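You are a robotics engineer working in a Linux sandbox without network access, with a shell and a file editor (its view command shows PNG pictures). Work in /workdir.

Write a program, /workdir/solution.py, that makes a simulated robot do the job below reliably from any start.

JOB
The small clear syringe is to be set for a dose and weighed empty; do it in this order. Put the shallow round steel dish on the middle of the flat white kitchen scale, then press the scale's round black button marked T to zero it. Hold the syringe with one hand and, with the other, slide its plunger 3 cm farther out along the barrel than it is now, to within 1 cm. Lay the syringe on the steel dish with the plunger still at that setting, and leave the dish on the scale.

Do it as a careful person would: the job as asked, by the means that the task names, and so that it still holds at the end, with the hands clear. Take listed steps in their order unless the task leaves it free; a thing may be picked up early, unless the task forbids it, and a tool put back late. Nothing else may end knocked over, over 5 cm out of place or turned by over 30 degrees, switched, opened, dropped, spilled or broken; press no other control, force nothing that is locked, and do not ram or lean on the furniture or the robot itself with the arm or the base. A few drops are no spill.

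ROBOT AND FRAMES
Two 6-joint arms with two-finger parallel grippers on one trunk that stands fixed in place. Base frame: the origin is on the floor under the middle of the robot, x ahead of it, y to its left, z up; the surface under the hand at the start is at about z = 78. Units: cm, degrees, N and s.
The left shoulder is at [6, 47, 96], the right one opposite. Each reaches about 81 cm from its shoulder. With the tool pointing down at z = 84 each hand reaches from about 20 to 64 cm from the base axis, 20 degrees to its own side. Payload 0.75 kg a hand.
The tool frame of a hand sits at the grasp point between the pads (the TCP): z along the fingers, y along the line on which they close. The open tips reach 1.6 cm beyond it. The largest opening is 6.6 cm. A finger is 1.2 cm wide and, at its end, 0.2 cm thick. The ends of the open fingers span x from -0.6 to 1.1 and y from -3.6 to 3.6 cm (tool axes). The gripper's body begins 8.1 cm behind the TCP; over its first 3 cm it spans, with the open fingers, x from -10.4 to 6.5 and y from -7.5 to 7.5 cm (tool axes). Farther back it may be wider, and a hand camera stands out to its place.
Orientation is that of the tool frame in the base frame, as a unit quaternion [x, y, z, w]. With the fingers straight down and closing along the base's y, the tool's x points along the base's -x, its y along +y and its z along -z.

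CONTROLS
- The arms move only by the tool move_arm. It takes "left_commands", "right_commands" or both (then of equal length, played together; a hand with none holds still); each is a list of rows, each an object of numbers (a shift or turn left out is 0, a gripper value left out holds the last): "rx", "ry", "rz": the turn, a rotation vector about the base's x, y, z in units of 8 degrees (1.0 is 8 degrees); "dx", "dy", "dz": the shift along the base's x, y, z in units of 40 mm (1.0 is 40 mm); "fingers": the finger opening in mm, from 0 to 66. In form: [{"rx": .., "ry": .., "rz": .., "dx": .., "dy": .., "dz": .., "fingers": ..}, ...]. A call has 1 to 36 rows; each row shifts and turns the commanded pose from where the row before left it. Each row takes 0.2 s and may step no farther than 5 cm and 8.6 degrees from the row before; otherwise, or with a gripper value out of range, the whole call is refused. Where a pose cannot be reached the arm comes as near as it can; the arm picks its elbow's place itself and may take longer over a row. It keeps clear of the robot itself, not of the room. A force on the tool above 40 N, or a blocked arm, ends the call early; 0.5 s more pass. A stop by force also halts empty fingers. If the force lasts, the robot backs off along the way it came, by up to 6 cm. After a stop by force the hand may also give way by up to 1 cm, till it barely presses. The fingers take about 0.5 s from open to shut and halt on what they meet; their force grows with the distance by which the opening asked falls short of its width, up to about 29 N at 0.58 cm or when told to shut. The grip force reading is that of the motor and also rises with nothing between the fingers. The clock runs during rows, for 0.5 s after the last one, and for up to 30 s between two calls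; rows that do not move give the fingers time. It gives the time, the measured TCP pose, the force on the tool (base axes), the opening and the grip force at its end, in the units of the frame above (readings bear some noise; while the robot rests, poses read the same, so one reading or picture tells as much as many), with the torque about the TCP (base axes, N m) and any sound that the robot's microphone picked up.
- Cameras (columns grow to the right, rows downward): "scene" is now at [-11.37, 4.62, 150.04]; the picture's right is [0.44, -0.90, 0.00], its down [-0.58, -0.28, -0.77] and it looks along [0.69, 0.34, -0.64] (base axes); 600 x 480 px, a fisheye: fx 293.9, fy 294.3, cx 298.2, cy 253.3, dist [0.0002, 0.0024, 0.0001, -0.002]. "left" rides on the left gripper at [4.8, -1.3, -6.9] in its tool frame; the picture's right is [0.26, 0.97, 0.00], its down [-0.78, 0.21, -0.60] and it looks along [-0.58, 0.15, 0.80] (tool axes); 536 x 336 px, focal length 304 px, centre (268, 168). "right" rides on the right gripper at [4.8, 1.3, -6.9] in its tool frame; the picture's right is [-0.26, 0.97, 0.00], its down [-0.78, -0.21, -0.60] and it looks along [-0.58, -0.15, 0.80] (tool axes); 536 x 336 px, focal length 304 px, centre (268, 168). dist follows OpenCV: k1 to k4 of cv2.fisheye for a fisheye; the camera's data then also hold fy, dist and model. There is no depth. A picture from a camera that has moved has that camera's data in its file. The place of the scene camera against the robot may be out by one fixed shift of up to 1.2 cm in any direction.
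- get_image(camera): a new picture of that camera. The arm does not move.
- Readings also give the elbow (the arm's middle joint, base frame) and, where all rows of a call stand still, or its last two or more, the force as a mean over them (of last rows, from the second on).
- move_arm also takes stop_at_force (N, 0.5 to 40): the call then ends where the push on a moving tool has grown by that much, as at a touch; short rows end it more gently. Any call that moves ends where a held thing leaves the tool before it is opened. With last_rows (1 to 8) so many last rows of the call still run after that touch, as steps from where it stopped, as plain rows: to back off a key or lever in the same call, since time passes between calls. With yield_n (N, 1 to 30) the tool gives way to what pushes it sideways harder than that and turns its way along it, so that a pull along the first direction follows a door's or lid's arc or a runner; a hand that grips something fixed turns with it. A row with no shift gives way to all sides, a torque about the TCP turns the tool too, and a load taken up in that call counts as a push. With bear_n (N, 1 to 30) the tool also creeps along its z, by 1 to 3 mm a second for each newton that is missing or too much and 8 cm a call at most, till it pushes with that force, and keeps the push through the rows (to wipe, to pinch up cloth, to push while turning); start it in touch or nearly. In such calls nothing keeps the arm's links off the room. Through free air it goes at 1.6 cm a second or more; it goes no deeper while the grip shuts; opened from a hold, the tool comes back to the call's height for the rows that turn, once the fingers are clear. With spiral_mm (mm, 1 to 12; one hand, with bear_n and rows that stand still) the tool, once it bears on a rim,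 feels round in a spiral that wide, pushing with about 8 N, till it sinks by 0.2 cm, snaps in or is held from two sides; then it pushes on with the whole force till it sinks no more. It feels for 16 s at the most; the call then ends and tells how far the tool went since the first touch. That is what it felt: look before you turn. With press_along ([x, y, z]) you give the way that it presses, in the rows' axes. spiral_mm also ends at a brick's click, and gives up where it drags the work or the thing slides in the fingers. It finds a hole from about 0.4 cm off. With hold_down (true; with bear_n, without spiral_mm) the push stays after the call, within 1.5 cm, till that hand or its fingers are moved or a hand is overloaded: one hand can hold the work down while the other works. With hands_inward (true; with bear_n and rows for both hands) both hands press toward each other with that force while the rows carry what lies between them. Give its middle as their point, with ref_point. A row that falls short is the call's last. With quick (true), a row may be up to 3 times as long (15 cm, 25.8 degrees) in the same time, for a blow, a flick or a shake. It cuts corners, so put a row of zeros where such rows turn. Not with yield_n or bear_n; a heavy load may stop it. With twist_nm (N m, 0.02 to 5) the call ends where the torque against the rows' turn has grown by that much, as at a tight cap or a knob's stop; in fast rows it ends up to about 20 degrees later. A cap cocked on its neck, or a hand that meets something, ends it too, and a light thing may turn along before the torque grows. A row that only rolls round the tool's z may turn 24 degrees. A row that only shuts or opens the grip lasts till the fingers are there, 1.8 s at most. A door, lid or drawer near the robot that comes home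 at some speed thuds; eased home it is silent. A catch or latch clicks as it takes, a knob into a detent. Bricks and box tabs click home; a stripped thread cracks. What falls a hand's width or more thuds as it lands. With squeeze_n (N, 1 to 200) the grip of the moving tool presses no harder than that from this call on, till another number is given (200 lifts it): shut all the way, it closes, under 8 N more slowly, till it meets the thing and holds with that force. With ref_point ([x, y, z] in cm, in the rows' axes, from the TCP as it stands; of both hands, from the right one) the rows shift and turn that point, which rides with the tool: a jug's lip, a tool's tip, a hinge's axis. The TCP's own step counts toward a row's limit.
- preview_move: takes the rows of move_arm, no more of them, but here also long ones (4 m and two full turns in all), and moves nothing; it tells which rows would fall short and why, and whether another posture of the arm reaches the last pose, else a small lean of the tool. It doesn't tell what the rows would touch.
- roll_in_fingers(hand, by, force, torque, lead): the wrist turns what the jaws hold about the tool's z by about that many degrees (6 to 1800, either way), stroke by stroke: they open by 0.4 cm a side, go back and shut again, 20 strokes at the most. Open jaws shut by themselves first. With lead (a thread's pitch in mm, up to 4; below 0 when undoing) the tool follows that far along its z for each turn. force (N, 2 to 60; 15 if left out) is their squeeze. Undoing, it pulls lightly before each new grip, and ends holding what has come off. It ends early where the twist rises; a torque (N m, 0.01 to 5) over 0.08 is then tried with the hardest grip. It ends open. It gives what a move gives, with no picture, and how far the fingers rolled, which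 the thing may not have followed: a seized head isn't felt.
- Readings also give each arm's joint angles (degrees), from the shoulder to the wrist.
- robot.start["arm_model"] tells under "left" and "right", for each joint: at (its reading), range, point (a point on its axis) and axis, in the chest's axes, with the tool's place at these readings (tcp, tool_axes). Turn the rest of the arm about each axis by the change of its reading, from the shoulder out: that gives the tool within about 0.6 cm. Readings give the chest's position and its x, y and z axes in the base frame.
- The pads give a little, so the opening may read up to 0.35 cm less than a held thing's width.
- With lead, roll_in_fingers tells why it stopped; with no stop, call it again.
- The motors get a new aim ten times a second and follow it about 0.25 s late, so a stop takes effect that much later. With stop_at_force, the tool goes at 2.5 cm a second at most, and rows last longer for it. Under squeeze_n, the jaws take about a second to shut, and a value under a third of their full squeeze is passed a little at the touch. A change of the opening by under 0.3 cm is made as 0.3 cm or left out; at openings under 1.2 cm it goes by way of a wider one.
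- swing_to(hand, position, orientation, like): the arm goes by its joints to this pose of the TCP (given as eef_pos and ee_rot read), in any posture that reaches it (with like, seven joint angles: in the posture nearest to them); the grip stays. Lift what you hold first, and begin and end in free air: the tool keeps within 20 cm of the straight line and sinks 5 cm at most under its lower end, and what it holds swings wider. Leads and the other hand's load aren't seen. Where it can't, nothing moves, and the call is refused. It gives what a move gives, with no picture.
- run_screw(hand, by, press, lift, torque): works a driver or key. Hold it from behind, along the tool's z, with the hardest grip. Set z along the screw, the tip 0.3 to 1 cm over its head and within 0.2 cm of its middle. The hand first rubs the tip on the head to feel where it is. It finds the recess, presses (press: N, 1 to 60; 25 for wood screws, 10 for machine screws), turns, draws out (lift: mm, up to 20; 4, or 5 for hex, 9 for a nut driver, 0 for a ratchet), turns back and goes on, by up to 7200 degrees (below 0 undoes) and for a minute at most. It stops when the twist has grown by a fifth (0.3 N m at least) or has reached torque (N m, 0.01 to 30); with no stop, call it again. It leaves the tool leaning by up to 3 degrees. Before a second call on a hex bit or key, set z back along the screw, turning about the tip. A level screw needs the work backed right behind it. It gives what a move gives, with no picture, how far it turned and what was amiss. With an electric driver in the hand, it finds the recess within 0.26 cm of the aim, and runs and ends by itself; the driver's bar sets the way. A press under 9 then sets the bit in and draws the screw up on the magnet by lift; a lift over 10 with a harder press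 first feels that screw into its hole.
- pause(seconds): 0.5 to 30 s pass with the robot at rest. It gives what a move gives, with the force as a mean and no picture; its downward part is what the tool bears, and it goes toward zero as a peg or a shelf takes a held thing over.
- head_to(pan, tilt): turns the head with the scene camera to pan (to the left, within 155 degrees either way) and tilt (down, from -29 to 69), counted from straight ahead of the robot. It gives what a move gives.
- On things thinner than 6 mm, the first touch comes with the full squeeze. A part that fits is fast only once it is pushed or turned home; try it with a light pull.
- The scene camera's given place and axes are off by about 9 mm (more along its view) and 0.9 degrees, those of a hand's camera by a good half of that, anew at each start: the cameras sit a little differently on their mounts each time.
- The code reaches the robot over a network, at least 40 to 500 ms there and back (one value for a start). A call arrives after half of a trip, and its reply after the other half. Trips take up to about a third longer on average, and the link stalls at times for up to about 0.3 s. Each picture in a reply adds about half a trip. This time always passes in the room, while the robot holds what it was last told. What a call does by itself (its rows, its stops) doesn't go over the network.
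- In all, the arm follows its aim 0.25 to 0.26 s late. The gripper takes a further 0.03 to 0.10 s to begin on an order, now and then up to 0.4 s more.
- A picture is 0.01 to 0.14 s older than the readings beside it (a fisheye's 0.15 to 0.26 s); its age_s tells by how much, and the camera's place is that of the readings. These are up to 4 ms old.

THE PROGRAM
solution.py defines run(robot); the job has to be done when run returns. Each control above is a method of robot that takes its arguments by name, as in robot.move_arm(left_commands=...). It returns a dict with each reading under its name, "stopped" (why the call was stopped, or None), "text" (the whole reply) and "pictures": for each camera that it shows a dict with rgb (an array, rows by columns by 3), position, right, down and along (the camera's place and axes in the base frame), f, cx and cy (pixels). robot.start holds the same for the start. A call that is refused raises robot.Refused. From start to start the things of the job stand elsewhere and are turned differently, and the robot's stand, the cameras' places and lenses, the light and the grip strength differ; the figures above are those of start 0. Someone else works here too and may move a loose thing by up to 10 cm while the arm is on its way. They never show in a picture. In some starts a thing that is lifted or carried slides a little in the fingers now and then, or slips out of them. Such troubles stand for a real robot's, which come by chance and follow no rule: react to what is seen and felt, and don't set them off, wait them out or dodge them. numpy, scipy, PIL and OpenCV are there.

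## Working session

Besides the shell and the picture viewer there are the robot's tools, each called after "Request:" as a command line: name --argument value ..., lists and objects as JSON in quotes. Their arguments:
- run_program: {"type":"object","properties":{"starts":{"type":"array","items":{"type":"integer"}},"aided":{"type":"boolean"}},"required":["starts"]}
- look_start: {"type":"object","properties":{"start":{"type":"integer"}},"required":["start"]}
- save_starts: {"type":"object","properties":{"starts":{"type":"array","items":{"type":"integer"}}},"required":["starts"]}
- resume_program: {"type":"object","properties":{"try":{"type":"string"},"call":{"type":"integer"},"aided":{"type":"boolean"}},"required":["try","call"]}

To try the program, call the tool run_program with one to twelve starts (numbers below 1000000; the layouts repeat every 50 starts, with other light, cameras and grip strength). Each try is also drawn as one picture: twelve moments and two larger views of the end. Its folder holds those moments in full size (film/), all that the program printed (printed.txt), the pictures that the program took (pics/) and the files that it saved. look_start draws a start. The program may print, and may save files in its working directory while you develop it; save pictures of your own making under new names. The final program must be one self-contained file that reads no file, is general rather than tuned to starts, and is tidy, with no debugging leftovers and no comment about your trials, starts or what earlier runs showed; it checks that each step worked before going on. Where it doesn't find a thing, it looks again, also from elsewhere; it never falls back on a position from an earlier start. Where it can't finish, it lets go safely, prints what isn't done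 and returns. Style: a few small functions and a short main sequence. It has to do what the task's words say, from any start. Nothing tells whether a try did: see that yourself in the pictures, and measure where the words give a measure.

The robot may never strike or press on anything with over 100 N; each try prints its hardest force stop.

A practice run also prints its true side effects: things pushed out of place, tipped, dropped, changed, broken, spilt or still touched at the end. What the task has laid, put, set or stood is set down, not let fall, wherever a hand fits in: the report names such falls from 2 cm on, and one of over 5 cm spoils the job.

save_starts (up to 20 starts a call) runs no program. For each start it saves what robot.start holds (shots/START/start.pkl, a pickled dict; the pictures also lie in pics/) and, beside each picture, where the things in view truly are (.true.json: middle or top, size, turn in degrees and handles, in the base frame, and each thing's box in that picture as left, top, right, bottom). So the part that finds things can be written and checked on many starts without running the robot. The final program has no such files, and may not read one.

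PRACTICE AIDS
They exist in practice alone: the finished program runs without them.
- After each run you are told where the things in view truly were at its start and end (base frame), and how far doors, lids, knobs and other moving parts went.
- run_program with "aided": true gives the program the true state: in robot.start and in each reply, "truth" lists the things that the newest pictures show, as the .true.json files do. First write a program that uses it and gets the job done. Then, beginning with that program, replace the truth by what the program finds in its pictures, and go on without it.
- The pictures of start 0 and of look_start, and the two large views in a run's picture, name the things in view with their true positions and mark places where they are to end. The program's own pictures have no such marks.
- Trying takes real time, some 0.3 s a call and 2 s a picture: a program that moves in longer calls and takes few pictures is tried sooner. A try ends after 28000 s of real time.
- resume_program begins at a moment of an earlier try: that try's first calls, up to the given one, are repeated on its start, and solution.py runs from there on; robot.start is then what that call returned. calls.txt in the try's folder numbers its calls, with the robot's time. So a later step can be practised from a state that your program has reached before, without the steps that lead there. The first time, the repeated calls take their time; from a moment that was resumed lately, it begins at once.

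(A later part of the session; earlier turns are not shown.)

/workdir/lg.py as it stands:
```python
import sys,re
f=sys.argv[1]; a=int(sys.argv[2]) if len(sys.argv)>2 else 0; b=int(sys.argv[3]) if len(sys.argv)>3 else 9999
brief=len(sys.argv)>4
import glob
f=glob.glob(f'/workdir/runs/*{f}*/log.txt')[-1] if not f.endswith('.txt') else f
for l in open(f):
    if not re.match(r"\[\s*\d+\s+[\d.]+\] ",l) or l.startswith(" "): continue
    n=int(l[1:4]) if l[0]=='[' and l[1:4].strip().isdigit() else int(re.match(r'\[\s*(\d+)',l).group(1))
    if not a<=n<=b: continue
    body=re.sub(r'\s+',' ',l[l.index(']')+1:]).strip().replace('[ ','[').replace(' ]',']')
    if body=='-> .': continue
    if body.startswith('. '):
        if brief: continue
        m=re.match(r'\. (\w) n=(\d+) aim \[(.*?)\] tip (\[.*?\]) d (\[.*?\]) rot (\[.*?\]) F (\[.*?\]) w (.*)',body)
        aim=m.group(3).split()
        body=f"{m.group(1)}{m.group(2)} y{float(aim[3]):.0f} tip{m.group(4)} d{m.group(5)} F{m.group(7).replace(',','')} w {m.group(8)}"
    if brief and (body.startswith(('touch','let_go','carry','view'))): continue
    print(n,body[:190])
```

Request:
run_program --starts '[105,116,133]' --aided true

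```text
start 105: the program ran to its end; ended at 1333 s after 957 calls; force stops 0; side effects: none; picture: runs/023_start105/film.png
truly, at the start (base frame, cm): screw dish middle [39.6, -5.4, 79.2], turned -178.0 degrees; kitchen scale pan top [45.0, 10.2, 79.8], turned 180.0 degrees; kitchen scale tare button middle [39.5, 20.6, 79.9], slid to -0.0 (shut 0.0, open 0.2); syringe middle [51.8, -17.8, 78.8], turned -139.0 degrees; syringe plunger middle [49.3, -20.0, 78.9], slid to 1.0 (shut 0.0, open 5.4); kitchen scale middle [45.0, 12.0, 78.9], turned 180.0 degrees; cup size dial middle [56.8, -52.5, 105.6], turned to 0.0 degrees (shut 0.0, open 120.0); striped mug middle [58.6, -40.9, 82.5], turned -149.0 degrees; espresso cup middle [63.0, 5.0, 80.8], turned -160.0 degrees; blue screwdriver middle [68.7, -25.6, 78.7], turned -172.0 degrees; flat brush middle [65.8, -32.7, 78.4], turned -170.0 degrees; pocket torch middle [67.2, -11.1, 79.7], turned 20.0 degrees; casing screw middle [60.7, 28.7, 78.2], turned -20.0 degrees; drip grid middle [46.0, -59.9, 81.3], turned 180.0 degrees; casing screw middle [63.6, 26.9, 78.2], turned -125.0 degrees; espresso cup middle [71.0, 10.0, 80.8], turned -90.0 degrees
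truly, at the end (base frame, cm): screw dish middle [45.8, 11.4, 81.0], turned -157.0 degrees; kitchen scale pan top [45.0, 10.2, 79.8], turned 180.0 degrees; syringe middle [32.8, 11.1, 79.7], turned -31.0 degrees; syringe plunger middle [38.3, 7.9, 81.1], slid to 4.13 (shut 0.0, open 5.4); cup size dial middle [56.8, -52.5, 105.6], turned to 0.0 degrees (shut 0.0, open 120.0); kitchen scale middle [45.0, 12.0, 78.9], turned 180.0 degrees; drip grid middle [46.0, -59.9, 81.3], turned 180.0 degrees; striped mug middle [58.6, -40.9, 82.5], turned -149.0 degrees; casing screw middle [60.7, 28.7, 78.2], turned -20.0 degrees; pliers middle [60.2, 39.2, 78.8], turned 158.0 degrees; drip tray middle [55.2, -61.3, 80.5], slid to 11.5 (shut 0.0, open 23.0); casing screw middle [63.6, 26.9, 78.2], turned -125.0 degrees; aroma dial middle [56.7, -68.5, 105.3], turned to 0.0 degrees (shut 0.0, open 120.0); flat brush middle [65.8, -32.7, 78.4], turned -170.0 degrees; blue screwdriver middle [68.7, -25.6, 78.7], turned -172.0 degrees; flat screwdriver middle [63.0, 49.5, 79.5], turned -163.0 degrees
truly, parts that move: kitchen scale tare button slides from 0 (shut) to 2 (open) mm: -0 at the start, -0 to 2 on the way, -0 at the end; syringe plunger slides from 0 (shut) to 54 (open) mm: 10 at the start, 10 to 41.3 on the way, 41.3 at the end; cup size dial turns from 0 (shut) to 120 (open) degrees: 0 at the start, 0 to 0 on the way, 0 at the end; torch switch slides from 0 (shut) to 6 (open) mm: -0 at the start, -0 to -0 on the way, -0 at the end; drip tray slides from 0 (shut) to 230 (open) mm: 115 at the start, 115 to 115 on the way, 115 at the end; aroma dial turns from 0 (shut) to 120 (open) degrees: 0 at the start, 0 to 0 on the way, 0 at the end
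Setback: a thing is no longer where it was seen
drop 0 call 288 f 0.99 syr [47.1, 13.0, 82.9] -91.0 pl [46.9, 6.4, 82.6] dish [45.7, 11.4, 81.0] ok True calls 12 now [47.1, 13.0, 82.9] 4.21
drop 1 call 426 f 0.91 syr [45.9, 12.7, 82.9] -91.0 pl [45.8, 6.2, 82.6] dish [45.7, 11.4, 81.0] ok True calls 12 now [45.9, 12.7, 82.9] 4.11
drop 2 call 529 f 0.94 syr [47.1, 13.0, 82.9] -98.0 pl [46.2, 6.5, 82.6] dish [45.8, 11.4, 81.0] ok True calls 12 now [47.1, 13.0, 82.9] 4.17
Setback: the right hand didn't close on the thing
Setback: the right hand didn't close on the thing
Setback: the right hand didn't close on the thing
Setback: the right hand didn't close on the thing
Setback: the right hand didn't close on the thing
Setback: the right hand didn't close on the thing
Setback: the right hand didn't close on the thing
Setback: the right hand didn't close on the thing
drop 3 call 627 f 0.66 syr [32.8, 11.1, 79.7] -31.0 pl [38.3, 7.9, 81.1] dish [45.8, 11.4, 81.0] ok False calls 328 now [32.8, 11.1, 79.7] 4.12
Done.
calls 957 pics 165 time 1332.5

start 116: the program ran to its end; ended at 1380 s after 1134 calls; force stops 0; side effects: slim screwdriver was pushed out of place; picture: runs/023_start116/film.png
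truly, at the start (base frame, cm): screw dish middle [30.1, -1.2, 79.2], turned -170.0 degrees; kitchen scale pan top [40.0, 15.2, 79.8], turned 180.0 degrees; kitchen scale tare button middle [34.5, 25.6, 79.9], slid to -0.0 (shut 0.0, open 0.2); syringe middle [45.2, -11.6, 78.8], turned -95.0 degrees; syringe plunger middle [44.9, -15.0, 78.9], slid to 1.0 (shut 0.0, open 5.4); kitchen scale middle [40.0, 17.0, 78.9], turned 180.0 degrees; espresso cup middle [58.0, 10.0, 80.8], turned -160.0 degrees; casing screw middle [55.7, 33.7, 78.2], turned -20.0 degrees; striped mug middle [53.6, -35.9, 82.5], turned -149.0 degrees; casing screw middle [58.6, 31.9, 78.2], turned -125.0 degrees; blue screwdriver middle [63.7, -20.6, 78.7], turned -172.0 degrees; espresso cup middle [66.0, 15.0, 80.8], turned -90.0 degrees; torch switch middle [61.3, -6.5, 81.6], slid to -0.0 (shut 0.0, open 0.6); flat brush middle [60.8, -27.7, 78.4], turned -170.0 degrees; pocket torch middle [62.2, -6.1, 79.7], turned 20.0 degrees; casing screw middle [62.1, 34.2, 78.2], turned -80.0 degrees
truly, at the end (base frame, cm): screw dish middle [39.4, 15.8, 81.0], turned -151.0 degrees; kitchen scale pan top [40.0, 15.2, 79.8], turned 180.0 degrees; syringe middle [28.2, 13.7, 79.7], turned -37.0 degrees; syringe plunger middle [33.2, 9.9, 81.1], slid to 4.0 (shut 0.0, open 5.4); kitchen scale middle [40.0, 17.0, 78.9], turned 180.0 degrees; drip grid middle [41.0, -54.9, 81.3], turned 180.0 degrees; striped mug middle [53.6, -35.9, 82.5], turned -149.0 degrees; blue screwdriver middle [50.7, -18.4, 78.7], turned -167.0 degrees; casing screw middle [55.7, 33.7, 78.2], turned -20.0 degrees; drip tray middle [50.2, -56.2, 80.5], slid to 11.5 (shut 0.0, open 23.0); pliers middle [55.2, 44.2,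 78.8], turned 158.0 degrees; casing screw middle [58.6, 31.9, 78.2], turned -125.0 degrees; grounds box middle [54.0, -57.4, 83.3], turned 180.0 degrees; casing screw middle [62.1, 34.2, 78.2], turned -80.0 degrees; hex key middle [50.5, 61.5, 78.2], turned -65.0 degrees; flat brush middle [60.8, -27.7, 78.4], turned -170.0 degrees
truly, parts that move: kitchen scale tare button slides from 0 (shut) to 2 (open) mm: -0 at the start, -0 to 2 on the way, -0 at the end; syringe plunger slides from 0 (shut) to 54 (open) mm: 10 at the start, 9.9 to 40 on the way, 40 at the end; torch switch slides from 0 (shut) to 6 (open) mm: -0 at the start, -0 to -0 on the way, -0 at the end; drip tray slides from 0 (shut) to 230 (open) mm: 115 at the start, 115 to 115 on the way, 115 at the end; aroma dial turns from 0 (shut) to 120 (open) degrees: 0 at the start, 0 to 0 on the way, 0 at the end; cup size dial turns from 0 (shut) to 120 (open) degrees: 0 at the start, 0 to 0 on the way, 0 at the end
drop 0 call 244 f 0.78 syr [34.9, 10.3, 80.6] -51.0 pl [38.9, 5.3, 80.7] dish [39.8, 15.4, 81.0] ok True calls 161 now [39.4, 17.1, 82.9] 4.01
Setback: a thing is no longer where it was seen
Setback: the syringe wasn't found
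Setback: the syringe wasn't found
Setback: the syringe wasn't found
Setback: the syringe wasn't found
Setback: a thing is no longer where it was seen
Setback: the syringe wasn't found
Setback: the syringe wasn't found
drop 1 call 491 f 0.62 syr [28.2, 13.7, 79.7] -37.0 pl [33.2, 9.9, 81.1] dish [39.4, 15.8, 81.0] ok False calls 642 now [28.2, 13.7, 79.7] 4.03
Done.
calls 1134 pics 336 time 1380.4

start 133: the program ran to its end; ended at 1707 s after 1115 calls; force stops 1, the hardest at 40 N; side effects: none; picture: runs/023_start133/film.png
truly, at the start (base frame, cm): screw dish middle [30.6, -7.9, 79.2], turned -97.0 degrees; kitchen scale pan top [45.0, 15.2, 79.8], turned 180.0 degrees; kitchen scale tare button middle [39.5, 25.6, 79.9], slid to -0.0 (shut 0.0, open 0.2); syringe middle [51.5, -14.9, 78.8], turned 175.0 degrees; syringe plunger middle [48.1, -14.6, 78.9], slid to 1.0 (shut 0.0, open 5.4); kitchen scale middle [45.0, 17.0, 78.9], turned 180.0 degrees; striped mug middle [58.6, -35.9, 82.5], turned -149.0 degrees; cup size dial middle [56.8, -47.5, 105.6], turned to 0.0 degrees (shut 0.0, open 120.0); blue screwdriver middle [68.7, -20.6, 78.7], turned -172.0 degrees; flat brush middle [65.8, -27.7, 78.4], turned -170.0 degrees; pocket torch middle [67.2, -6.1, 79.7], turned 20.0 degrees; drip grid middle [46.0, -54.9, 81.3], turned 180.0 degrees; coffee spout middle [54.2, -55.6, 92.6], slid to 0.0 (shut 0.0, open 1.2); coffee key middle [56.5, -55.6, 105.3], slid to -0.0 (shut 0.0, open 0.2); espresso cup middle [63.0, 10.0, 80.8], turned -160.0 degrees; rinse key middle [56.6, -58.4, 105.3], slid to -0.0 (shut 0.0, open 0.2)
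truly, at the end (base frame, cm): screw dish middle [44.6, 15.4, 81.0], turned -73.0 degrees; kitchen scale pan top [45.0, 15.2, 79.8], turned -180.0 degrees; kitchen scale tare button middle [39.5, 25.6, 79.9], slid to -0.0 (shut 0.0, open 0.2); syringe middle [44.6, 16.7, 82.9], turned -91.0 degrees; syringe plunger middle [44.6, 10.4, 82.6], slid to 3.89 (shut 0.0, open 5.4); cup size dial middle [56.8, -47.5, 105.6], turned to 0.0 degrees (shut 0.0, open 120.0); kitchen scale middle [45.0, 17.0, 78.9], turned -180.0 degrees; drip grid middle [46.0, -54.9, 81.3], turned 180.0 degrees; coffee spout middle [54.2, -55.6, 92.6], slid to 0.0 (shut 0.0, open 1.2); striped mug middle [58.6, -35.9, 82.5], turned -149.0 degrees; drip tray middle [55.2, -56.3, 80.5], slid to 11.5 (shut 0.0, open 23.0); pliers middle [60.2, 44.2, 78.8], turned 158.0 degrees; grounds box middle [59.0, -57.4, 83.3], turned 180.0 degrees; flat brush middle [65.8, -27.7, 78.4], turned -170.0 degrees
truly, parts that move: kitchen scale tare button slides from 0 (shut) to 2 (open) mm: -0 at the start, -0 to 2 on the way, -0 at the end; syringe plunger slides from 0 (shut) to 54 (open) mm: 10 at the start, 9.9 to 39.9 on the way, 38.9 at the end; cup size dial turns from 0 (shut) to 120 (open) degrees: 0 at the start, 0 to 0 on the way, 0 at the end; coffee spout slides from 0 (shut) to 12 (open) mm: 0 at the start, 0 to 0 on the way, 0 at the end; coffee key slides from 0 (shut) to 2 (open) mm: -0 at the start, -0 to -0 on the way, -0 at the end; rinse key slides from 0 (shut) to 2 (open) mm: -0 at the start, -0 to -0 on the way, -0 at the end; torch switch slides from 0 (shut) to 6 (open) mm: -0 at the start, -0 to -0 on the way, -0 at the end; drip tray slides from 0 (shut) to 230 (open) mm: 115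 at the start, 115 to 115 on the way, 115 at the end
drop 0 call 238 f 0.83 syr [36.2, 5.9, 78.8] -57.0 pl [39.6, 0.6, 78.9] dish [44.6, 15.1, 81.0] ok True calls 185 now [44.5, 16.9, 82.9] 3.9
Setback: a thing is no longer where it was seen
Setback: a thing is no longer where it was seen
drop 1 call 509 f 0.62 syr [38.8, 16.4, 80.6] -90.0 pl [38.8, 10.0, 80.7] dish [44.2, 15.4, 81.0] ok True calls 155 now [44.0, 16.8, 82.9] 3.93
Setback: the left hand was stopped: stopped in row 1 (left hand): the force on the tool passed its limit at 40 N (the readings are from after the stop); the commanded pose is now the measured one
drop 2 call 752 f 0.88 syr [35.2, 15.3, 79.2] -90.0 pl [35.1, 9.0, 79.8] dish [44.1, 15.4, 81.0] ok True calls 161 now [44.2, 16.9, 82.9] 3.91
drop 3 call 997 f 0.65 syr [28.2, 6.5, 78.8] -23.0 pl [34.0, 4.0, 78.9] dish [44.6, 15.4, 81.0] ok True calls 117 now [44.6, 16.7, 82.9] 3.91
Done.
calls 1115 pics 202 time 1707.1
```

```bash
cd /workdir; python3 lg.py 023_start105 627 690 b | grep -v 'tare button' | grep -v "truth" | cut -c1-170 | uniq | head -42; echo; python3 lg.py 023_start116 491 1134 b | grep  'locate syr\|move_syr' | awk '{ if ($0 ~ /r=1|r=2|move_syr/ || NR<4) print }' | cut -c1-150 | head -40; python3 lg.py 023_start133 752 800 | grep -B22 -m1 SETBACK | cut -c1-170
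```

```text
627 lies_on_dish .
627 find_scale .
629 locate scale_signs z=79.80 r=8 [([45.71, 12.21, 89.86], 0.94, 0.92, 0.0), ([45.63, 17.05, -92.3], 0.63, 0.87, 0.0)] 0.2s
629 locate scale_signs z=79.80 r=1 [([45.73, 12.18, 89.89], 0.94, 0.92, 0.0)] 0.0s
629 shows_zero .
633 -> False
633 find_dish .
635 locate dish_signs z=82.15 r=8 [([46.08, 11.56, 0.0], 0.85, 1.0, 0.0), ([43.8, 12.13, 0.0], 0.55, 1.0, 1.0)] 1.4s
635 locate dish_signs z=82.15 r=1 [([46.08, 11.56, 0.0], 0.85, 1.0, 0.0)] 0.5s
635 -> left
635 -> False
635 set_dose .
635 stage_syringe .
635 find_syringe .
637 locate syringe_signs z=80.65 r=8 [([43.06, 7.19, 160.83], 0.55, 1.0, 0.0), ([34.49, 10.01, -12.46], 0.5, 1.0, 0.0)] 0.5s
637 locate syringe_signs z=80.65 r=1 NONE [([43.08, 7.19, 160.87], 0.55, 1.0, 0.0)] 0.0s
641 matches bar_signs z=78.85 [([31.81, 12.98, -24.27], 0.26, 1.0), ([43.4, 22.28, 0.4], 0.21, 1.0), ([68.27, -29.84, 12.62], 0.18, 1.0), ([40.17, -22.6, 40.31], 0.15, 1.
643 locate syringe_signs z=78.85 r=8 NONE [([24.47, 21.79, 2.52], 0.41, 1.0, 0.0), ([26.48, 18.43, 30.49], 0.35, 1.0, 0.0)] 0.4s
645 locate syringe_signs z=78.85 r=8 NONE [([39.65, 6.6, -34.29], 0.5, 1.0, 0.0), ([37.06, 7.02, -7.11], 0.46, 1.0, 0.0)] 0.4s
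649 matches bar_signs z=78.85 [([32.13, 13.07, -21.05], 0.22, 1.0), ([71.04, -21.13, 5.44], 0.22, 1.0), ([69.53, -29.54, 8.36], 0.18, 1.0), ([29.19, 14.31, -23.91], 0.17,
651 locate syringe_signs z=78.85 r=8 [([34.91, -31.4, 178.86], 0.58, 1.0, 0.0), ([23.91, -30.82, -5.69], 0.55, 1.0, 0.0)] 0.5s
653 locate syringe_signs z=78.85 r=8 NONE [([29.25, -31.74, 5.92], 0.57, 1.0, 0.0), ([35.83, -31.81, -186.57], 0.55, 1.0, 0.0)] 0.4s
655 locate syringe_signs z=78.85 r=8 NONE [([26.46, -22.78, 18.3], 0.38, 0.96, 0.0), ([26.07, -25.34, -47.11], 0.36, 1.0, 0.0)] 0.4s
657 locate syringe_signs z=78.85 r=8 NONE [([25.0, -0.4, -130.4], 0.47, 0.81, 0.0), ([23.57, -13.5, 119.81], 0.45, 0.6, 0.0)] 0.5s
660 locate syringe_signs z=78.85 r=8 NONE [([34.46, 7.72, -57.04], 0.36, 0.9, 0.0), ([26.67, 9.24, -15.84], 0.33, 0.96, 0.0)] 0.5s
662 locate syringe_signs z=78.85 r=8 NONE [([26.57, 16.13, -0.72], 0.38, 1.0, 0.0), ([26.58, 14.01, 13.89], 0.36, 1.0, 0.0)] 0.5s
665 locate syringe_signs z=78.85 r=8 [([42.26, -31.62, 5.43], 0.59, 1.0, 0.0), ([34.92, -31.1, 3.66], 0.58, 1.0, 0.0)] 0.6s
667 locate syringe_signs z=78.85 r=8 [([42.46, -30.9, 0.49], 0.7, 1.0, 0.0), ([47.3, -31.52, -186.63], 0.58, 1.0, 0.0)] 0.5s
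667 locate syringe_signs z=78.85 r=1 [([42.46, -30.9, 0.53], 0.7, 1.0, 0.0)] 0.1s
667 -> right
667 move_syringe . right
667 bare_spot . . cost .
671 locate scale_signs z=79.80 r=5 [([44.43, 13.77, 89.56], 0.9, 1.0, 0.0), ([48.48, 13.65, 86.67], 0.47, 1.0, 0.0)] 0.1s
671 -> [32. -5.]
671 grip_syringe . right (1.50, 0) 0.53 [0. 0.]
674 confirm right [42.46 -30.9 0.53] syringe_signs 78.85
675 locate syringe_signs z=78.85 r=2 [([42.66, -30.53, -3.0], 0.8, 1.0, 0.0)] 0.1s
675 -> [42.66 -30.53 -3.]
675 grip right [42.66 -30.53 -3.] [44.16 -30.61] 78.00 (0.35, 2.10)
687 -> 78.01
688 SETBACK the right hand didn't close on the thing
688 recover .

501 locate syringe_signs z=80.65 r=8 [([29.35, 12.59, -37.9], 0.7, 1.0, 0.0), ([35.92, 14.02, 40.29], 0.52, 1.0, 0.0)] 0.6s
501 locate syringe_signs z=80.65 r=1 [([29.35, 12.58, -37.9], 0.7, 1.0, 0.0)] 0.0s
501 move_syringe . left
509 locate syringe_signs z=80.65 r=2 NONE [([29.16, 12.72, -45.91], 0.6, 1.0, 0.0)] 0.0s
521 locate syringe_signs z=80.65 r=1 NONE [([29.22, 12.56, -37.4], 0.66, 1.0, 0.0)] 0.0s
534 locate syringe_signs z=78.85 r=1 NONE [([34.86, -26.76, 167.2], 0.58, 1.0, 0.0)] 0.0s
543 locate syringe_signs z=78.85 r=1 NONE [([29.66, 12.22, -36.27], 0.58, 1.0, 0.0)] 0.0s
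547 locate syringe_signs z=78.85 r=1 NONE [([29.82, 12.17, -35.98], 0.59, 1.0, 0.0)] 0.0s
554 locate syringe_signs z=78.85 r=1 NONE [([37.63, -25.28, 0.14], 0.63, 1.0, 0.0)] 0.0s
570 locate syringe_signs z=78.85 r=1 [([57.62, -21.62, 13.12], 0.73, 1.0, 0.0)] 0.0s
570 move_syringe . right
578 locate syringe_signs z=78.85 r=2 [([57.95, -21.6, 13.94], 0.7, 0.97, 0.0)] 0.0s
612 locate syringe_signs z=78.85 r=1 NONE [([44.54, -19.75, 14.96], 0.57, 1.0, 0.0)] 0.0s
621 locate syringe_signs z=78.85 r=1 NONE [([44.53, -19.65, 12.88], 0.55, 1.0, 0.0)] 0.0s
629 locate syringe_signs z=78.85 r=1 NONE [([34.12, -26.65, 168.92], 0.59, 1.0, 0.0)] 0.0s
657 locate syringe_signs z=78.85 r=1 NONE [([44.61, -19.79, 15.6], 0.61, 1.0, 0.0)] 0.1s
693 locate syringe_signs z=78.85 r=1 NONE [([44.55, -19.76, 14.71], 0.59, 1.0, 0.0)] 0.0s
713 locate syringe_signs z=78.85 r=1 NONE [([29.79, 12.26, -37.31], 0.59, 1.0, 0.0)] 0.0s
717 locate syringe_signs z=78.85 r=1 NONE [([29.77, 12.24, -36.59], 0.59, 1.0, 0.0)] 0.0s
728 locate syringe_signs z=78.85 r=1 NONE [([44.52, -19.77, 15.42], 0.61, 1.0, 0.0)] 0.0s
766 locate syringe_signs z=78.85 r=1 NONE [([44.59, -19.72, 14.18], 0.59, 1.0, 0.0)] 0.0s
772 locate syringe_signs z=78.85 r=1 NONE [([44.56, -19.62, 13.01], 0.56, 1.0, 0.0)] 0.0s
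778 locate syringe_signs z=78.85 r=1 NONE [([44.52, -19.64, 12.7], 0.57, 1.0, 0.0)] 0.0s
812 locate syringe_signs z=78.85 r=1 NONE [([44.59, -19.75, 14.37], 0.6, 1.0, 0.0)] 0.0s
830 locate syringe_signs z=78.85 r=1 NONE [([44.59, -19.75, 14.66], 0.62, 1.0, 0.0)] 0.0s
848 locate syringe_signs z=78.85 r=1 NONE [([44.62, -19.77, 15.36], 0.57, 1.0, 0.0)] 0.0s
887 locate syringe_signs z=78.85 r=1 NONE [([44.63, -19.74, 15.01], 0.6, 1.0, 0.0)] 0.0s
923 locate syringe_signs z=78.85 r=1 NONE [([44.59, -19.75, 14.98], 0.59, 1.0, 0.0)] 0.0s
932 locate syringe_signs z=78.85 r=1 NONE [([44.59, -19.68, 13.78], 0.56, 1.0, 0.0)] 0.0s
964 locate syringe_signs z=78.85 r=1 NONE [([44.61, -19.71, 14.82], 0.59, 1.0, 0.0)] 0.1s
977 locate syringe_signs z=83.00 r=1 [([28.77, 12.99, -37.66], 0.71, 1.0, 0.0)] 0.1s
977 move_syringe . left
985 locate syringe_signs z=80.65 r=2 NONE [([29.15, 12.68, -41.01], 0.6, 1.0, 0.0), ([27.03, 13.91, -33.19], 0.27, 1.0, 0.0)] 0.1s
997 locate syringe_signs z=80.65 r=1 NONE [([29.37, 12.5, -37.41], 0.64, 1.0, 0.0)] 0.1s
```

```bash
cd /workdir; ls; cat build.sh; wc -l see.py act.py dev.py; cat see.py
```

```text
__pycache__
act.py
act_old.py
act_v2.py
act_v3.py
act_v4.py
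act_v5.py
an1.py
an2.py
an3.py
an4.py
an5.py
build.sh
collect.py
dev.py
early.py
edge.py
err.py
fault.py
fing.py
fing2.py
lg.py
map.pkl
mkmap.py
mont.py
mounts.pkl
off.py
pics
pnp.py
pv.py
r27.pkl
r29.pkl
r34.pkl
runs
sb.py
sdrop.py
see.py
see_old.py
see_v2.py
see_v3.py
see_v4.py
see_v5.py
shots
show.py
solution.py
start0
startposes.pkl
syr.pkl
syr_r.pkl
t1.py
t10.py
t11.py
t12.py
t13.py
t14.py
t15.py
t16.py
t17.py
t18.py
t19.py
t2.py
t20.py
t21.py
t22.py
t23.py
t24.py
t25.py
t26.py
t27.py
t28.py
t29.py
t3.py
t30.py
t31.py
t32.py
t33.py
t34.py
t35.py
t36.py
t37.py
t38.py
t39.py
t4.py
t5.py
t6.py
t7.py
t8.py
t9.py
v
views.py
#!/bin/sh
cd /workdir
if [ "$1" = final ]; then cat see.py act.py > solution.py; else cat see.py act.py dev.py > solution.py; fi
python3 -m py_compile solution.py && wc -l solution.py
  348 see.py
  580 act.py
   93 dev.py
 1021 total
"""Weigh an empty syringe: dish on the scale, tare, plunger out by 3 cm, syringe on the dish."""
from collections import namedtuple
from contextlib import suppress

import cv2
import numpy as np
from scipy.optimize import least_squares
from scipy.spatial.transform import Rotation as Rot

# Lengths are in cm and angles in degrees. A thing's pose is (x, y, yaw).
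BENCH = 78.0
SCALE_TOP = BENCH + 1.8
SCALE_HALF = (11.0, 8.5)     # the scale's x runs towards the end with the display
PAN, BUTTON, DISPLAY = (-1.6, 0.0), (8.6, 5.5), (8.6, 0.0)
BUTTON_RADIUS, BUTTON_HEIGHT = 0.93, 0.3
DISH_RADIUS, DISH_HEIGHT = 4.92, 2.35
RIM = SCALE_TOP + DISH_HEIGHT
BARREL_RADIUS = 0.85
HEAD = 9.0                   # the syringe's x runs from the back of the dark stopper to the head
NOZZLE = 2.7                 # from the nozzle's tip to there, with the plunger pushed home
DISH_SLOPE, PINCH_RADIUS = 23, 4.2
MIDDLE, BALANCE = (3.7, 0), (1.5, 0)    # of the plunger; of the whole syringe
BARREL_GRIP, HEAD_GRIP = (-0.3, 0), (HEAD - 0.35, 0)
CARRY_GRIPS = (BALANCE, (5, 0), (7.7, 0), (1.5, 1.1), (1.5, -1.1), (-1.7, 0))
DOSE = 3.0

WORK_MIDDLE, SAFE_LEVEL = (42, -2), BENCH + 10
WRIST, EASY_REACH, FULL_REACH = 21.5, 56.5, 58.5
OPEN, SQUEEZE, FINGER_ROOM = 6.6, 20, 2.7
STAGE_YAW, HOLD_TILT, PULL_TILT = -90, 22, 30
SIDE_VIEWS = ((0, 12), (15, 15), (-15, 13), (30, 11), (-30, 16), (0, 18))    # turn and distance

TIP = np.array([0.3, 0.0, 1.55])    # middle of the fingertips, in tool axes
FINGER = np.array([[-0.74, 0, -1.5], [-0.26, 0, 1.55], [1.0, -0.16, 1.2], [1.2, 1.0, -0.5]])


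# ---------------------------------------------------------------- pictures

def unit(yaw):
    return np.array([np.cos(np.radians(yaw)), np.sin(np.radians(yaw))])


def bearing(vector):
    return np.degrees(np.arctan2(vector[1], vector[0]))


def on(pose, point):
    """Base (x, y) of a point given in a thing's own axes."""
    return pose[:2] + point[0] * unit(pose[2]) + point[1] * unit(pose[2] + 90)


def grid(xs, ys):
    return np.stack(np.meshgrid(xs, ys, indexing="ij"), -1).reshape(-1, 2)


def ring(radius, count):
    return radius * unit(np.arange(count) * 360 / count).T


def pixels(picture, points):
    """Where base points lie in a picture."""
    local = (points - picture["position"]) @ picture["axes"]
    flat = local[..., :2] / np.maximum(local[..., 2:], 1e-3)
    if picture.get("model") == "fisheye":
        radius = np.linalg.norm(flat, axis=-1, keepdims=True) + 1e-9
        angle = np.arctan(radius)
        flat = flat / radius * angle * np.polyval([*picture["dist"][::-1], 1], angle ** 2)
    return flat * [picture["f"], picture.get("fy", picture["f"])] + [picture["cx"] - 0.5, picture["cy"] - 0.5]


def on_plane(picture, spots, z):
    """Base points at height z that these pixels of a hand's picture show."""
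    flat = (spots - [picture["cx"] - 0.5, picture["cy"] - 0.5]) / picture["f"]
    rays = np.c_[flat, np.ones(len(flat))] @ picture["axes"].T
    return picture["position"] + rays * (z - picture["position"][2]) / rays[:, 2:]


def lookup(image, spots):
    return cv2.remap(image, spots.astype(np.float32), None, cv2.INTER_LINEAR, borderValue=(np.nan,) * 4)


class TopView:
    """A picture redrawn as a plane seen from above: log brightness and greyness, NaN where hidden."""

    def __init__(self, picture, z, centre, half, slope=(0, 0)):
        self.cell = 0.2 if picture.get("model") == "fisheye" else 0.06
        self.corner = np.asarray(centre[:2]) - half
        steps = np.arange(0, 2 * half, self.cell)
        x, y = np.meshgrid(self.corner[0] + steps, self.corner[1] + steps)
        plane = np.dstack([x, y, z + slope[0] * (x - centre[0]) + slope[1] * (y - centre[1])])
        rgb = picture["rgb"].astype(np.float32) + 8
        rgb[picture["hidden"]] = np.nan
        rgb = cv2.GaussianBlur(lookup(rgb, pixels(picture, plane)), (3, 3), 0)
        self.image = np.log(np.dstack([rgb.mean(2) / 255, rgb[..., 2] / rgb[..., 0]]))

    def at(self, poses, points):
        """(brightness, greyness) at a thing's points, each as poses by points."""
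        poses, points = np.atleast_2d(poses), np.atleast_2d(points)
        spots = (poses[:, :1] - self.corner[0] + 1j * (poses[:, 1:2] - self.corner[1])
                 + np.exp(1j * np.radians(poses[:, 2:3])) * (points[:, 0] + 1j * points[:, 1])) / self.cell
        values = lookup(self.image, np.dstack([spots.real, spots.imag]))
        return values[..., 0], values[..., 1]

    def stands_out(self, poses, inner, outer):
        """From -1 to 1: the inner points are grey and differ from the outer ones."""
        (light, grey), (light_out, grey_out) = self.at(poses, inner), self.at(poses, outer)
        both_grey = np.clip((grey_out + 0.35) / 0.15, 0, 1)
        contrast = np.maximum((grey - grey_out) / 0.25, -1 + both_grey) + both_grey * np.abs(light - light_out) / 0.3
        return np.tanh(contrast) * np.clip((grey + 0.55) / 0.3, 0, 1)

    def tinted(self, poses, inner, outer):
        """From -1 to 1: the inner points are greyer than the outer ones or, on a white ground, darker."""
        (light, grey), (light_out, grey_out) = self.at(poses, inner), self.at(poses, outer)
        white = np.clip((grey_out + 0.35) / 0.15, 0, 1)
        return np.tanh(((1 - white) * (grey - grey_out) + white * (light_out - light)) / 0.15)

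    def darker(self, poses, dark, bright):
        """From -1 to 1: the first points are darker than the second."""
        return np.tanh((self.at(poses, bright)[0] - self.at(poses, dark)[0]) / 0.5)


def fit_of(signs):
    """One figure for each pose from weighted signs; what is hidden counts for nothing."""
    return sum(weight * np.nan_to_num(values).mean(1) for weight, values in signs)


def scale_signs(view, poses):
    long, wide = SCALE_HALF
    sides, ends = grid(np.linspace(-8.5, 8.5, 10), [-wide, wide]), grid([-long, long], np.linspace(-6, 6, 8))
    edge, out = np.r_[sides, ends], np.r_[np.sign(sides) * [0, 1], np.sign(ends) * [1, 0]]
    return [(0.3, view.stands_out(poses, edge - 0.25 * out, edge + 0.25 * out)),
            (0.4, view.stands_out(poses, edge - 1.2 * out, edge + 1.2 * out)),
            (0.3, view.darker(poses, BUTTON + ring(0.6, 8), BUTTON + ring(1.3, 8)))]


def button_signs(view, poses):
    return [(0.5, view.darker(poses, ring(BUTTON_RADIUS - gap, 16), ring(BUTTON_RADIUS + gap, 16)))
            for gap in (0.1, 0.3)]


def dish_signs(view, poses):
    rim = ring(1, 40)
    return [(0.4, view.stands_out(poses, rim * (DISH_RADIUS - 0.15), rim * (DISH_RADIUS + 0.15))),
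            (0.4, view.stands_out(poses, rim * (DISH_RADIUS - 0.5), rim * (DISH_RADIUS + 0.5))),
            (0.2, view.darker(poses, rim[::2] * (DISH_RADIUS - 0.4), rim[::2] * 2))]


def bar_signs(view, poses):
    """The syringe as the far scene camera shows it: a dim grey bar, about its middle, on plain bench."""
    along = np.linspace(-4.5, 4.5, 10)
    light, grey = view.at(poses, grid(along, [0]))
    dim, greyer, plain = [], [], []
    for side in (-1, 1):
        near, far = view.at(poses, grid(along, [1.5 * side])), view.at(poses, grid(along, [2.8 * side]))
        dim.append(np.tanh((near[0] - light) / 0.2))
        greyer.append(np.tanh((grey - near[1]) / 0.12))
        plain.append(np.exp(-((near[0] - far[0]) / 0.25) ** 2) * (far[0] > -1.6) * (light > -2))
    plain = np.minimum(*plain)
    return [(0.5, np.minimum(*dim) * plain), (0.5, np.minimum(*greyer) * plain)]


def syringe_signs(view, poses):
    """The opaque plunger: an even grey bar with a dark stopper at one end."""
    along, across = np.linspace(0.4, HEAD - 0.6, 12), [-0.4, 0.4]
    stopper = grid([-0.2, -0.6, -1.0], across)
    behind = view.darker(poses, stopper, stopper * [-1, 1])
    apart = np.fmin(*[view.stands_out(poses, stopper, outer) for outer in (stopper * [1, 3.3], stopper - [1.4, 0])])
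    head = view.stands_out(poses, grid([HEAD, HEAD - 0.6], across), grid([HEAD + 0.4, HEAD + 0.9], across))
    rod = np.fmax(*[view.at(poses, grid(along, [y]))[0] for y in across])
    even = np.exp(-((rod - np.roll(rod, 1, axis=1)) / 0.5) ** 2) * np.clip((rod + 1.9) / 0.4, 0, 1)
    even[np.isnan(even) & np.isfinite(rod)] = 1

    def flanks(along, inner, outer):
        return np.minimum(*[view.stands_out(poses, grid(along, [inner * side]), grid(along, [outer * side]))
                            for side in (-1, 1)])

    runs_on = np.fmax(flanks(HEAD + np.linspace(1.2, 3, 4), 0.35, 1.3), 0)
    return [(0.25, even * flanks(along, 0.35, 1.3)), (0.25, even * flanks(along, 0.6, 0.95)), (0.15, behind),
            (0.2, np.minimum(behind, apart)), (0.15, head - runs_on)]


def stopper_signs(view, poses):
    """The back edge of the stopper."""
    dark = grid([-0.1, -0.25, -0.6], [-0.4, 0.4])
    return [(1, view.darker(poses, dark, dark * [-1, 1]))]


def nozzle_signs(view, poses):
    """The barrel's front end, about the nozzle's tip."""
    nozzle, shoulder = grid(np.linspace(0.2, 0.9, 4), [0]), grid([1.4, 1.7], [-0.55, 0.55])
    narrow = np.minimum(*[view.tinted(poses, nozzle, nozzle + [0, side]) for side in (-0.55, 0.55)])
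    beyond = grid(np.linspace(-1.2, 0.6, 4), [-0.6, 0.6])    # no barrel may show here
    return [(0.4, narrow), (0.2, view.tinted(poses, nozzle[:2], -nozzle[:2])),
            (0.25, view.tinted(poses, shoulder, [2.3, 0] - shoulder * [1, -1])),
            (0.15, view.tinted(poses, shoulder, shoulder * [1, 2.2])),
            (-0.45, np.maximum(view.tinted(poses, beyond, beyond * [1, 2.2]), 0))]


# What shows a thing, the least fit, its middle, its turns either way, the search step, the planes to try.
Kind = namedtuple("Kind", "signs least middle turn step planes", defaults=((0, 0), 0, 0.4, [(0, (0, 0))]))
LEVEL = [(rise, (0, 0)) for rise in (-1, -0.5, 0, 0.5, 1)]
LEANING = [(1, slope) for slope in ring(0.33, 8)]
SCALE = Kind(scale_signs, 0.65, turn=180, step=0.9)
KEY = Kind(button_signs, 0.6)
DISH = Kind(dish_signs, 0.5, step=0.35, planes=LEVEL + LEANING)
SYRINGE = Kind(syringe_signs, 0.68, MIDDLE, 180)
BAR = Kind(bar_signs, 0.2, turn=90)


def plunger_setting(picture, syringe, z):
    """How far the plunger is out, from the stopper to the nozzle; NaN if either doesn't show clearly."""
    view, marks = TopView(picture, z, syringe, 12), []
    for signs, alongs in ((stopper_signs, np.arange(-1, 1, 0.05)), (nozzle_signs, np.arange(-9, -2, 0.05))):
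        poses = np.array([[*on(syringe, point), syringe[2]] for point in grid(alongs, np.arange(-0.4, 0.41, 0.1))])
        scores = fit_of(signs(view, poses)).reshape(len(alongs), -1).max(1)
        best = alongs[np.argmax(scores)]
        marks.append(best if scores.max() > 0.1 + max(scores[np.abs(alongs - best) > 0.6].max(), 0.55) else np.nan)
    setting = marks[0] - marks[1] - NOZZLE
    return setting if setting > -0.3 else np.nan


def reads_zero(picture, scale):
    """Whether the display shows just a 0 before its unit; None if it can't be read."""
    view = TopView(picture, SCALE_TOP, on(scale, DISPLAY), 5)
    light = view.at(scale, DISPLAY + grid(np.arange(-2, 2, 0.05), np.arange(-3.4, 3.4, 0.05)))[0].reshape(80, -1)
    ink = cv2.morphologyEx(np.nan_to_num(light), cv2.MORPH_BLACKHAT, np.ones((11, 11))) > 0.2
    boxes = cv2.connectedComponentsWithStats(ink.astype(np.uint8))[2][1:]
    glyphs = sorted((box for box in boxes if box[4] > 40 and box[3] > 8), key=lambda box: box[0])
    if len(glyphs) < 2 or not all(22 < box[3] < 40 for box in glyphs) or np.isnan(light[24:-24, 18:-18]).any():
        return None
    left, top, width, height, _ = glyphs[0]
    hollow = not ink[top + height * 3 // 10:top + height * 7 // 10, left + width // 2].any()
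    return len(glyphs) == 2 and hollow


def climb(score, guess, spread):
    """The best-scoring point near a guess, by sampling again and again round the best tries."""
    rng = np.random.default_rng(0)
    tries = np.vstack([guess, guess + np.asarray(spread) * rng.uniform(-1, 1, (300, len(guess)))])
    for _ in range(10):
        best = tries[np.argsort(score(tries))[-30:]]
        tries = np.vstack([best, rng.multivariate_normal(best.mean(0), 2 * np.cov(best.T), 200)])
    return best[-1]


def matches(picture, kind, z, guess, radius, turn, slope=(0, 0)):
    """Poses near a guess that fit a kind of thing at height z, as (pose, fit, share in sight)."""
    view = TopView(picture, z, guess, radius + 15, slope)

    def score(poses):
        return fit_of(kind.signs(view, poses))

    step = min(kind.step * max(view.cell / 0.15, 1), radius / 6)
    offsets, turns = np.arange(-radius, radius + 1e-6, step), np.arange(-turn, turn + 1e-6, 6)
    poses = guess + np.stack(np.meshgrid(offsets, offsets, turns), -1).reshape(-1, 3)
    scores = np.concatenate([score(poses[k:k + 20000]) for k in range(0, len(poses), 20000)])
    found = []
    while len(found) < 3 + radius / 4 and scores.max() > 0:
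        seed = poses[np.argmax(scores)]
        scores[(np.abs(poses - seed) < [2 + radius / 8, 2 + radius / 8, 30]).all(1)] = 0
        pose = climb(score, seed, [1.5 * step, 1.5 * step, min(turn, 6)])
        sight = sum(weight * np.isfinite(values).mean() for weight, values in kind.signs(view, pose))
        found.append((pose, score(pose)[0] / max(sight, 0.3), sight))
    return found


def locate(picture, kind, z, guess, radius, turn, leniency=0.0):
    """The pose of a thing near a guess, or None if it doesn't show there."""
    found = [match for rise, slope in kind.planes
             for match in matches(picture, kind, z + rise, guess, radius, turn, slope)]
    pose, fit, _ = max(found, key=lambda match: match[1] * np.sqrt(match[2]), default=(None, 0, 0))
    return pose if fit > kind.least - leniency else None


def finger_outline(opening):
    """Points round the end of each finger in tool axes, as fingers by corners."""
    return np.array([(FINGER + [0, opening / 2, 0]) * [1, side, 1] for side in (-1, 1)])


def finger_mask(camera, opening):
    """The pixels that the hand's own fingers cover."""
    mask = np.zeros(camera["rgb"].shape[:2], np.uint8)
    for side_end, tip, tip_end, back in pixels(camera, finger_outline(opening)):
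        outline = np.int32([tip + 9 * (side_end - tip), tip, tip_end, tip_end + 9 * (back - tip_end)])
        cv2.fillPoly(mask, [outline], 1)
    return cv2.dilate(mask, np.ones((7, 7))) > 0


def camera_shift(camera, pictures, opening):
    """How far the hand's camera sits from its given place (tool axes), from the fingers' outline."""
    bright = np.max([picture["rgb"].max(2) for picture in pictures], 0).astype(np.float32)
    bright = np.clip((bright - 25) / 60, 0, 1)
    corners = finger_outline(opening)
    share = np.linspace(0.12, 0.88, 8)[:, None]

    def score(shifts, image, gap):
        spots = pixels(camera, corners - shifts[:, None, None])[:, :, :, None]
        edges = np.diff(spots, axis=2)
        out = edges[..., ::-1] * np.array([[-1, 1], [1, -1]])[:, None, None]
        out *= gap / np.linalg.norm(out, axis=-1, keepdims=True)
        spots = spots[:, :, :-1] + share * edges
        outside, inside = (lookup(image, (spots + side * out).reshape(len(shifts), -1, 2)) for side in (1, -1))
        return np.nan_to_num(outside - inside).mean(1)

    shift = np.zeros(3)
    for gap, spread in ((12, 1.5), (5, 0.6), (2, 0.25)):
        image = cv2.GaussianBlur(bright, (0, 0), 0.7 * gap)
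        shift = climb(lambda shifts: score(shifts, image, gap), shift, [spread] * 3)
    return shift, score(shift[None], image, gap)[0]


def grain_pairs(first, second):
    """Pixels that show the same spots of the bench's grain in two pictures."""
    features = []
    for picture in (first, second):
        rgb = picture["rgb"]
        smooth = cv2.blur(rgb, (5, 5)).astype(int)
        wood = (smooth[..., 0] > 1.25 * smooth[..., 2] + 15) & ~picture["hidden"]
        grey = cv2.createCLAHE(3, (4, 4)).apply(cv2.cvtColor(rgb, cv2.COLOR_RGB2GRAY))
        features.append(cv2.SIFT_create(1500, contrastThreshold=0.015).detectAndCompute(
            grey, cv2.erode(wood.astype(np.uint8), np.ones((7, 7)))))
    (keys, marks), (keys2, marks2) = features
    if min(len(keys), len(keys2)) < 20:
        return np.empty((0, 2, 2))
    pairs = np.array([(keys[a.queryIdx].pt, keys2[a.trainIdx].pt)
                      for a, b in cv2.BFMatcher().knnMatch(marks, marks2, k=2) if a.distance < 0.85 * b.distance])
    if len(pairs) < 12:
        return np.empty((0, 2, 2))
    return pairs[cv2.findHomography(pairs[:, 0], pairs[:, 1], cv2.RANSAC, 1.5)[1][:, 0] > 0]


def hand_skew(pictures):
    """The turn from the hand's read to its true attitude: the one that makes the bench level in all views."""
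    links = [(a, b, grain_pairs(pictures[a], pictures[b])) for a in range(len(pictures)) for b in range(a)]

    def misfit(values):
        slack = values[4:].reshape(-1, 6)
        views = []
        for picture, own in zip(pictures, slack):
            turn = Rot.from_rotvec(values[:3] + own[:3], degrees=True)
            views.append(dict(picture, axes=turn.as_matrix() @ picture["axes"],
                              position=picture["tcp"] + own[3:] + turn.apply(picture["position"] - picture["tcp"])))
        errors = [np.arcsinh(pixels(views[b], on_plane(views[a], pairs[:, 0], BENCH + values[3])) - pairs[:, 1])
                  for a, b, pairs in links]
        return np.r_[np.vstack(errors).ravel(), values[:4] / [3, 3, 3, 0.5], (slack / np.repeat([0.3, 0.15], 3)).ravel()]

    values = least_squares(misfit, np.zeros(4 + 6 * len(pictures))).x
    return Rot.from_rotvec(values[:3], degrees=True), sum(len(pairs) for _, _, pairs in links)
```

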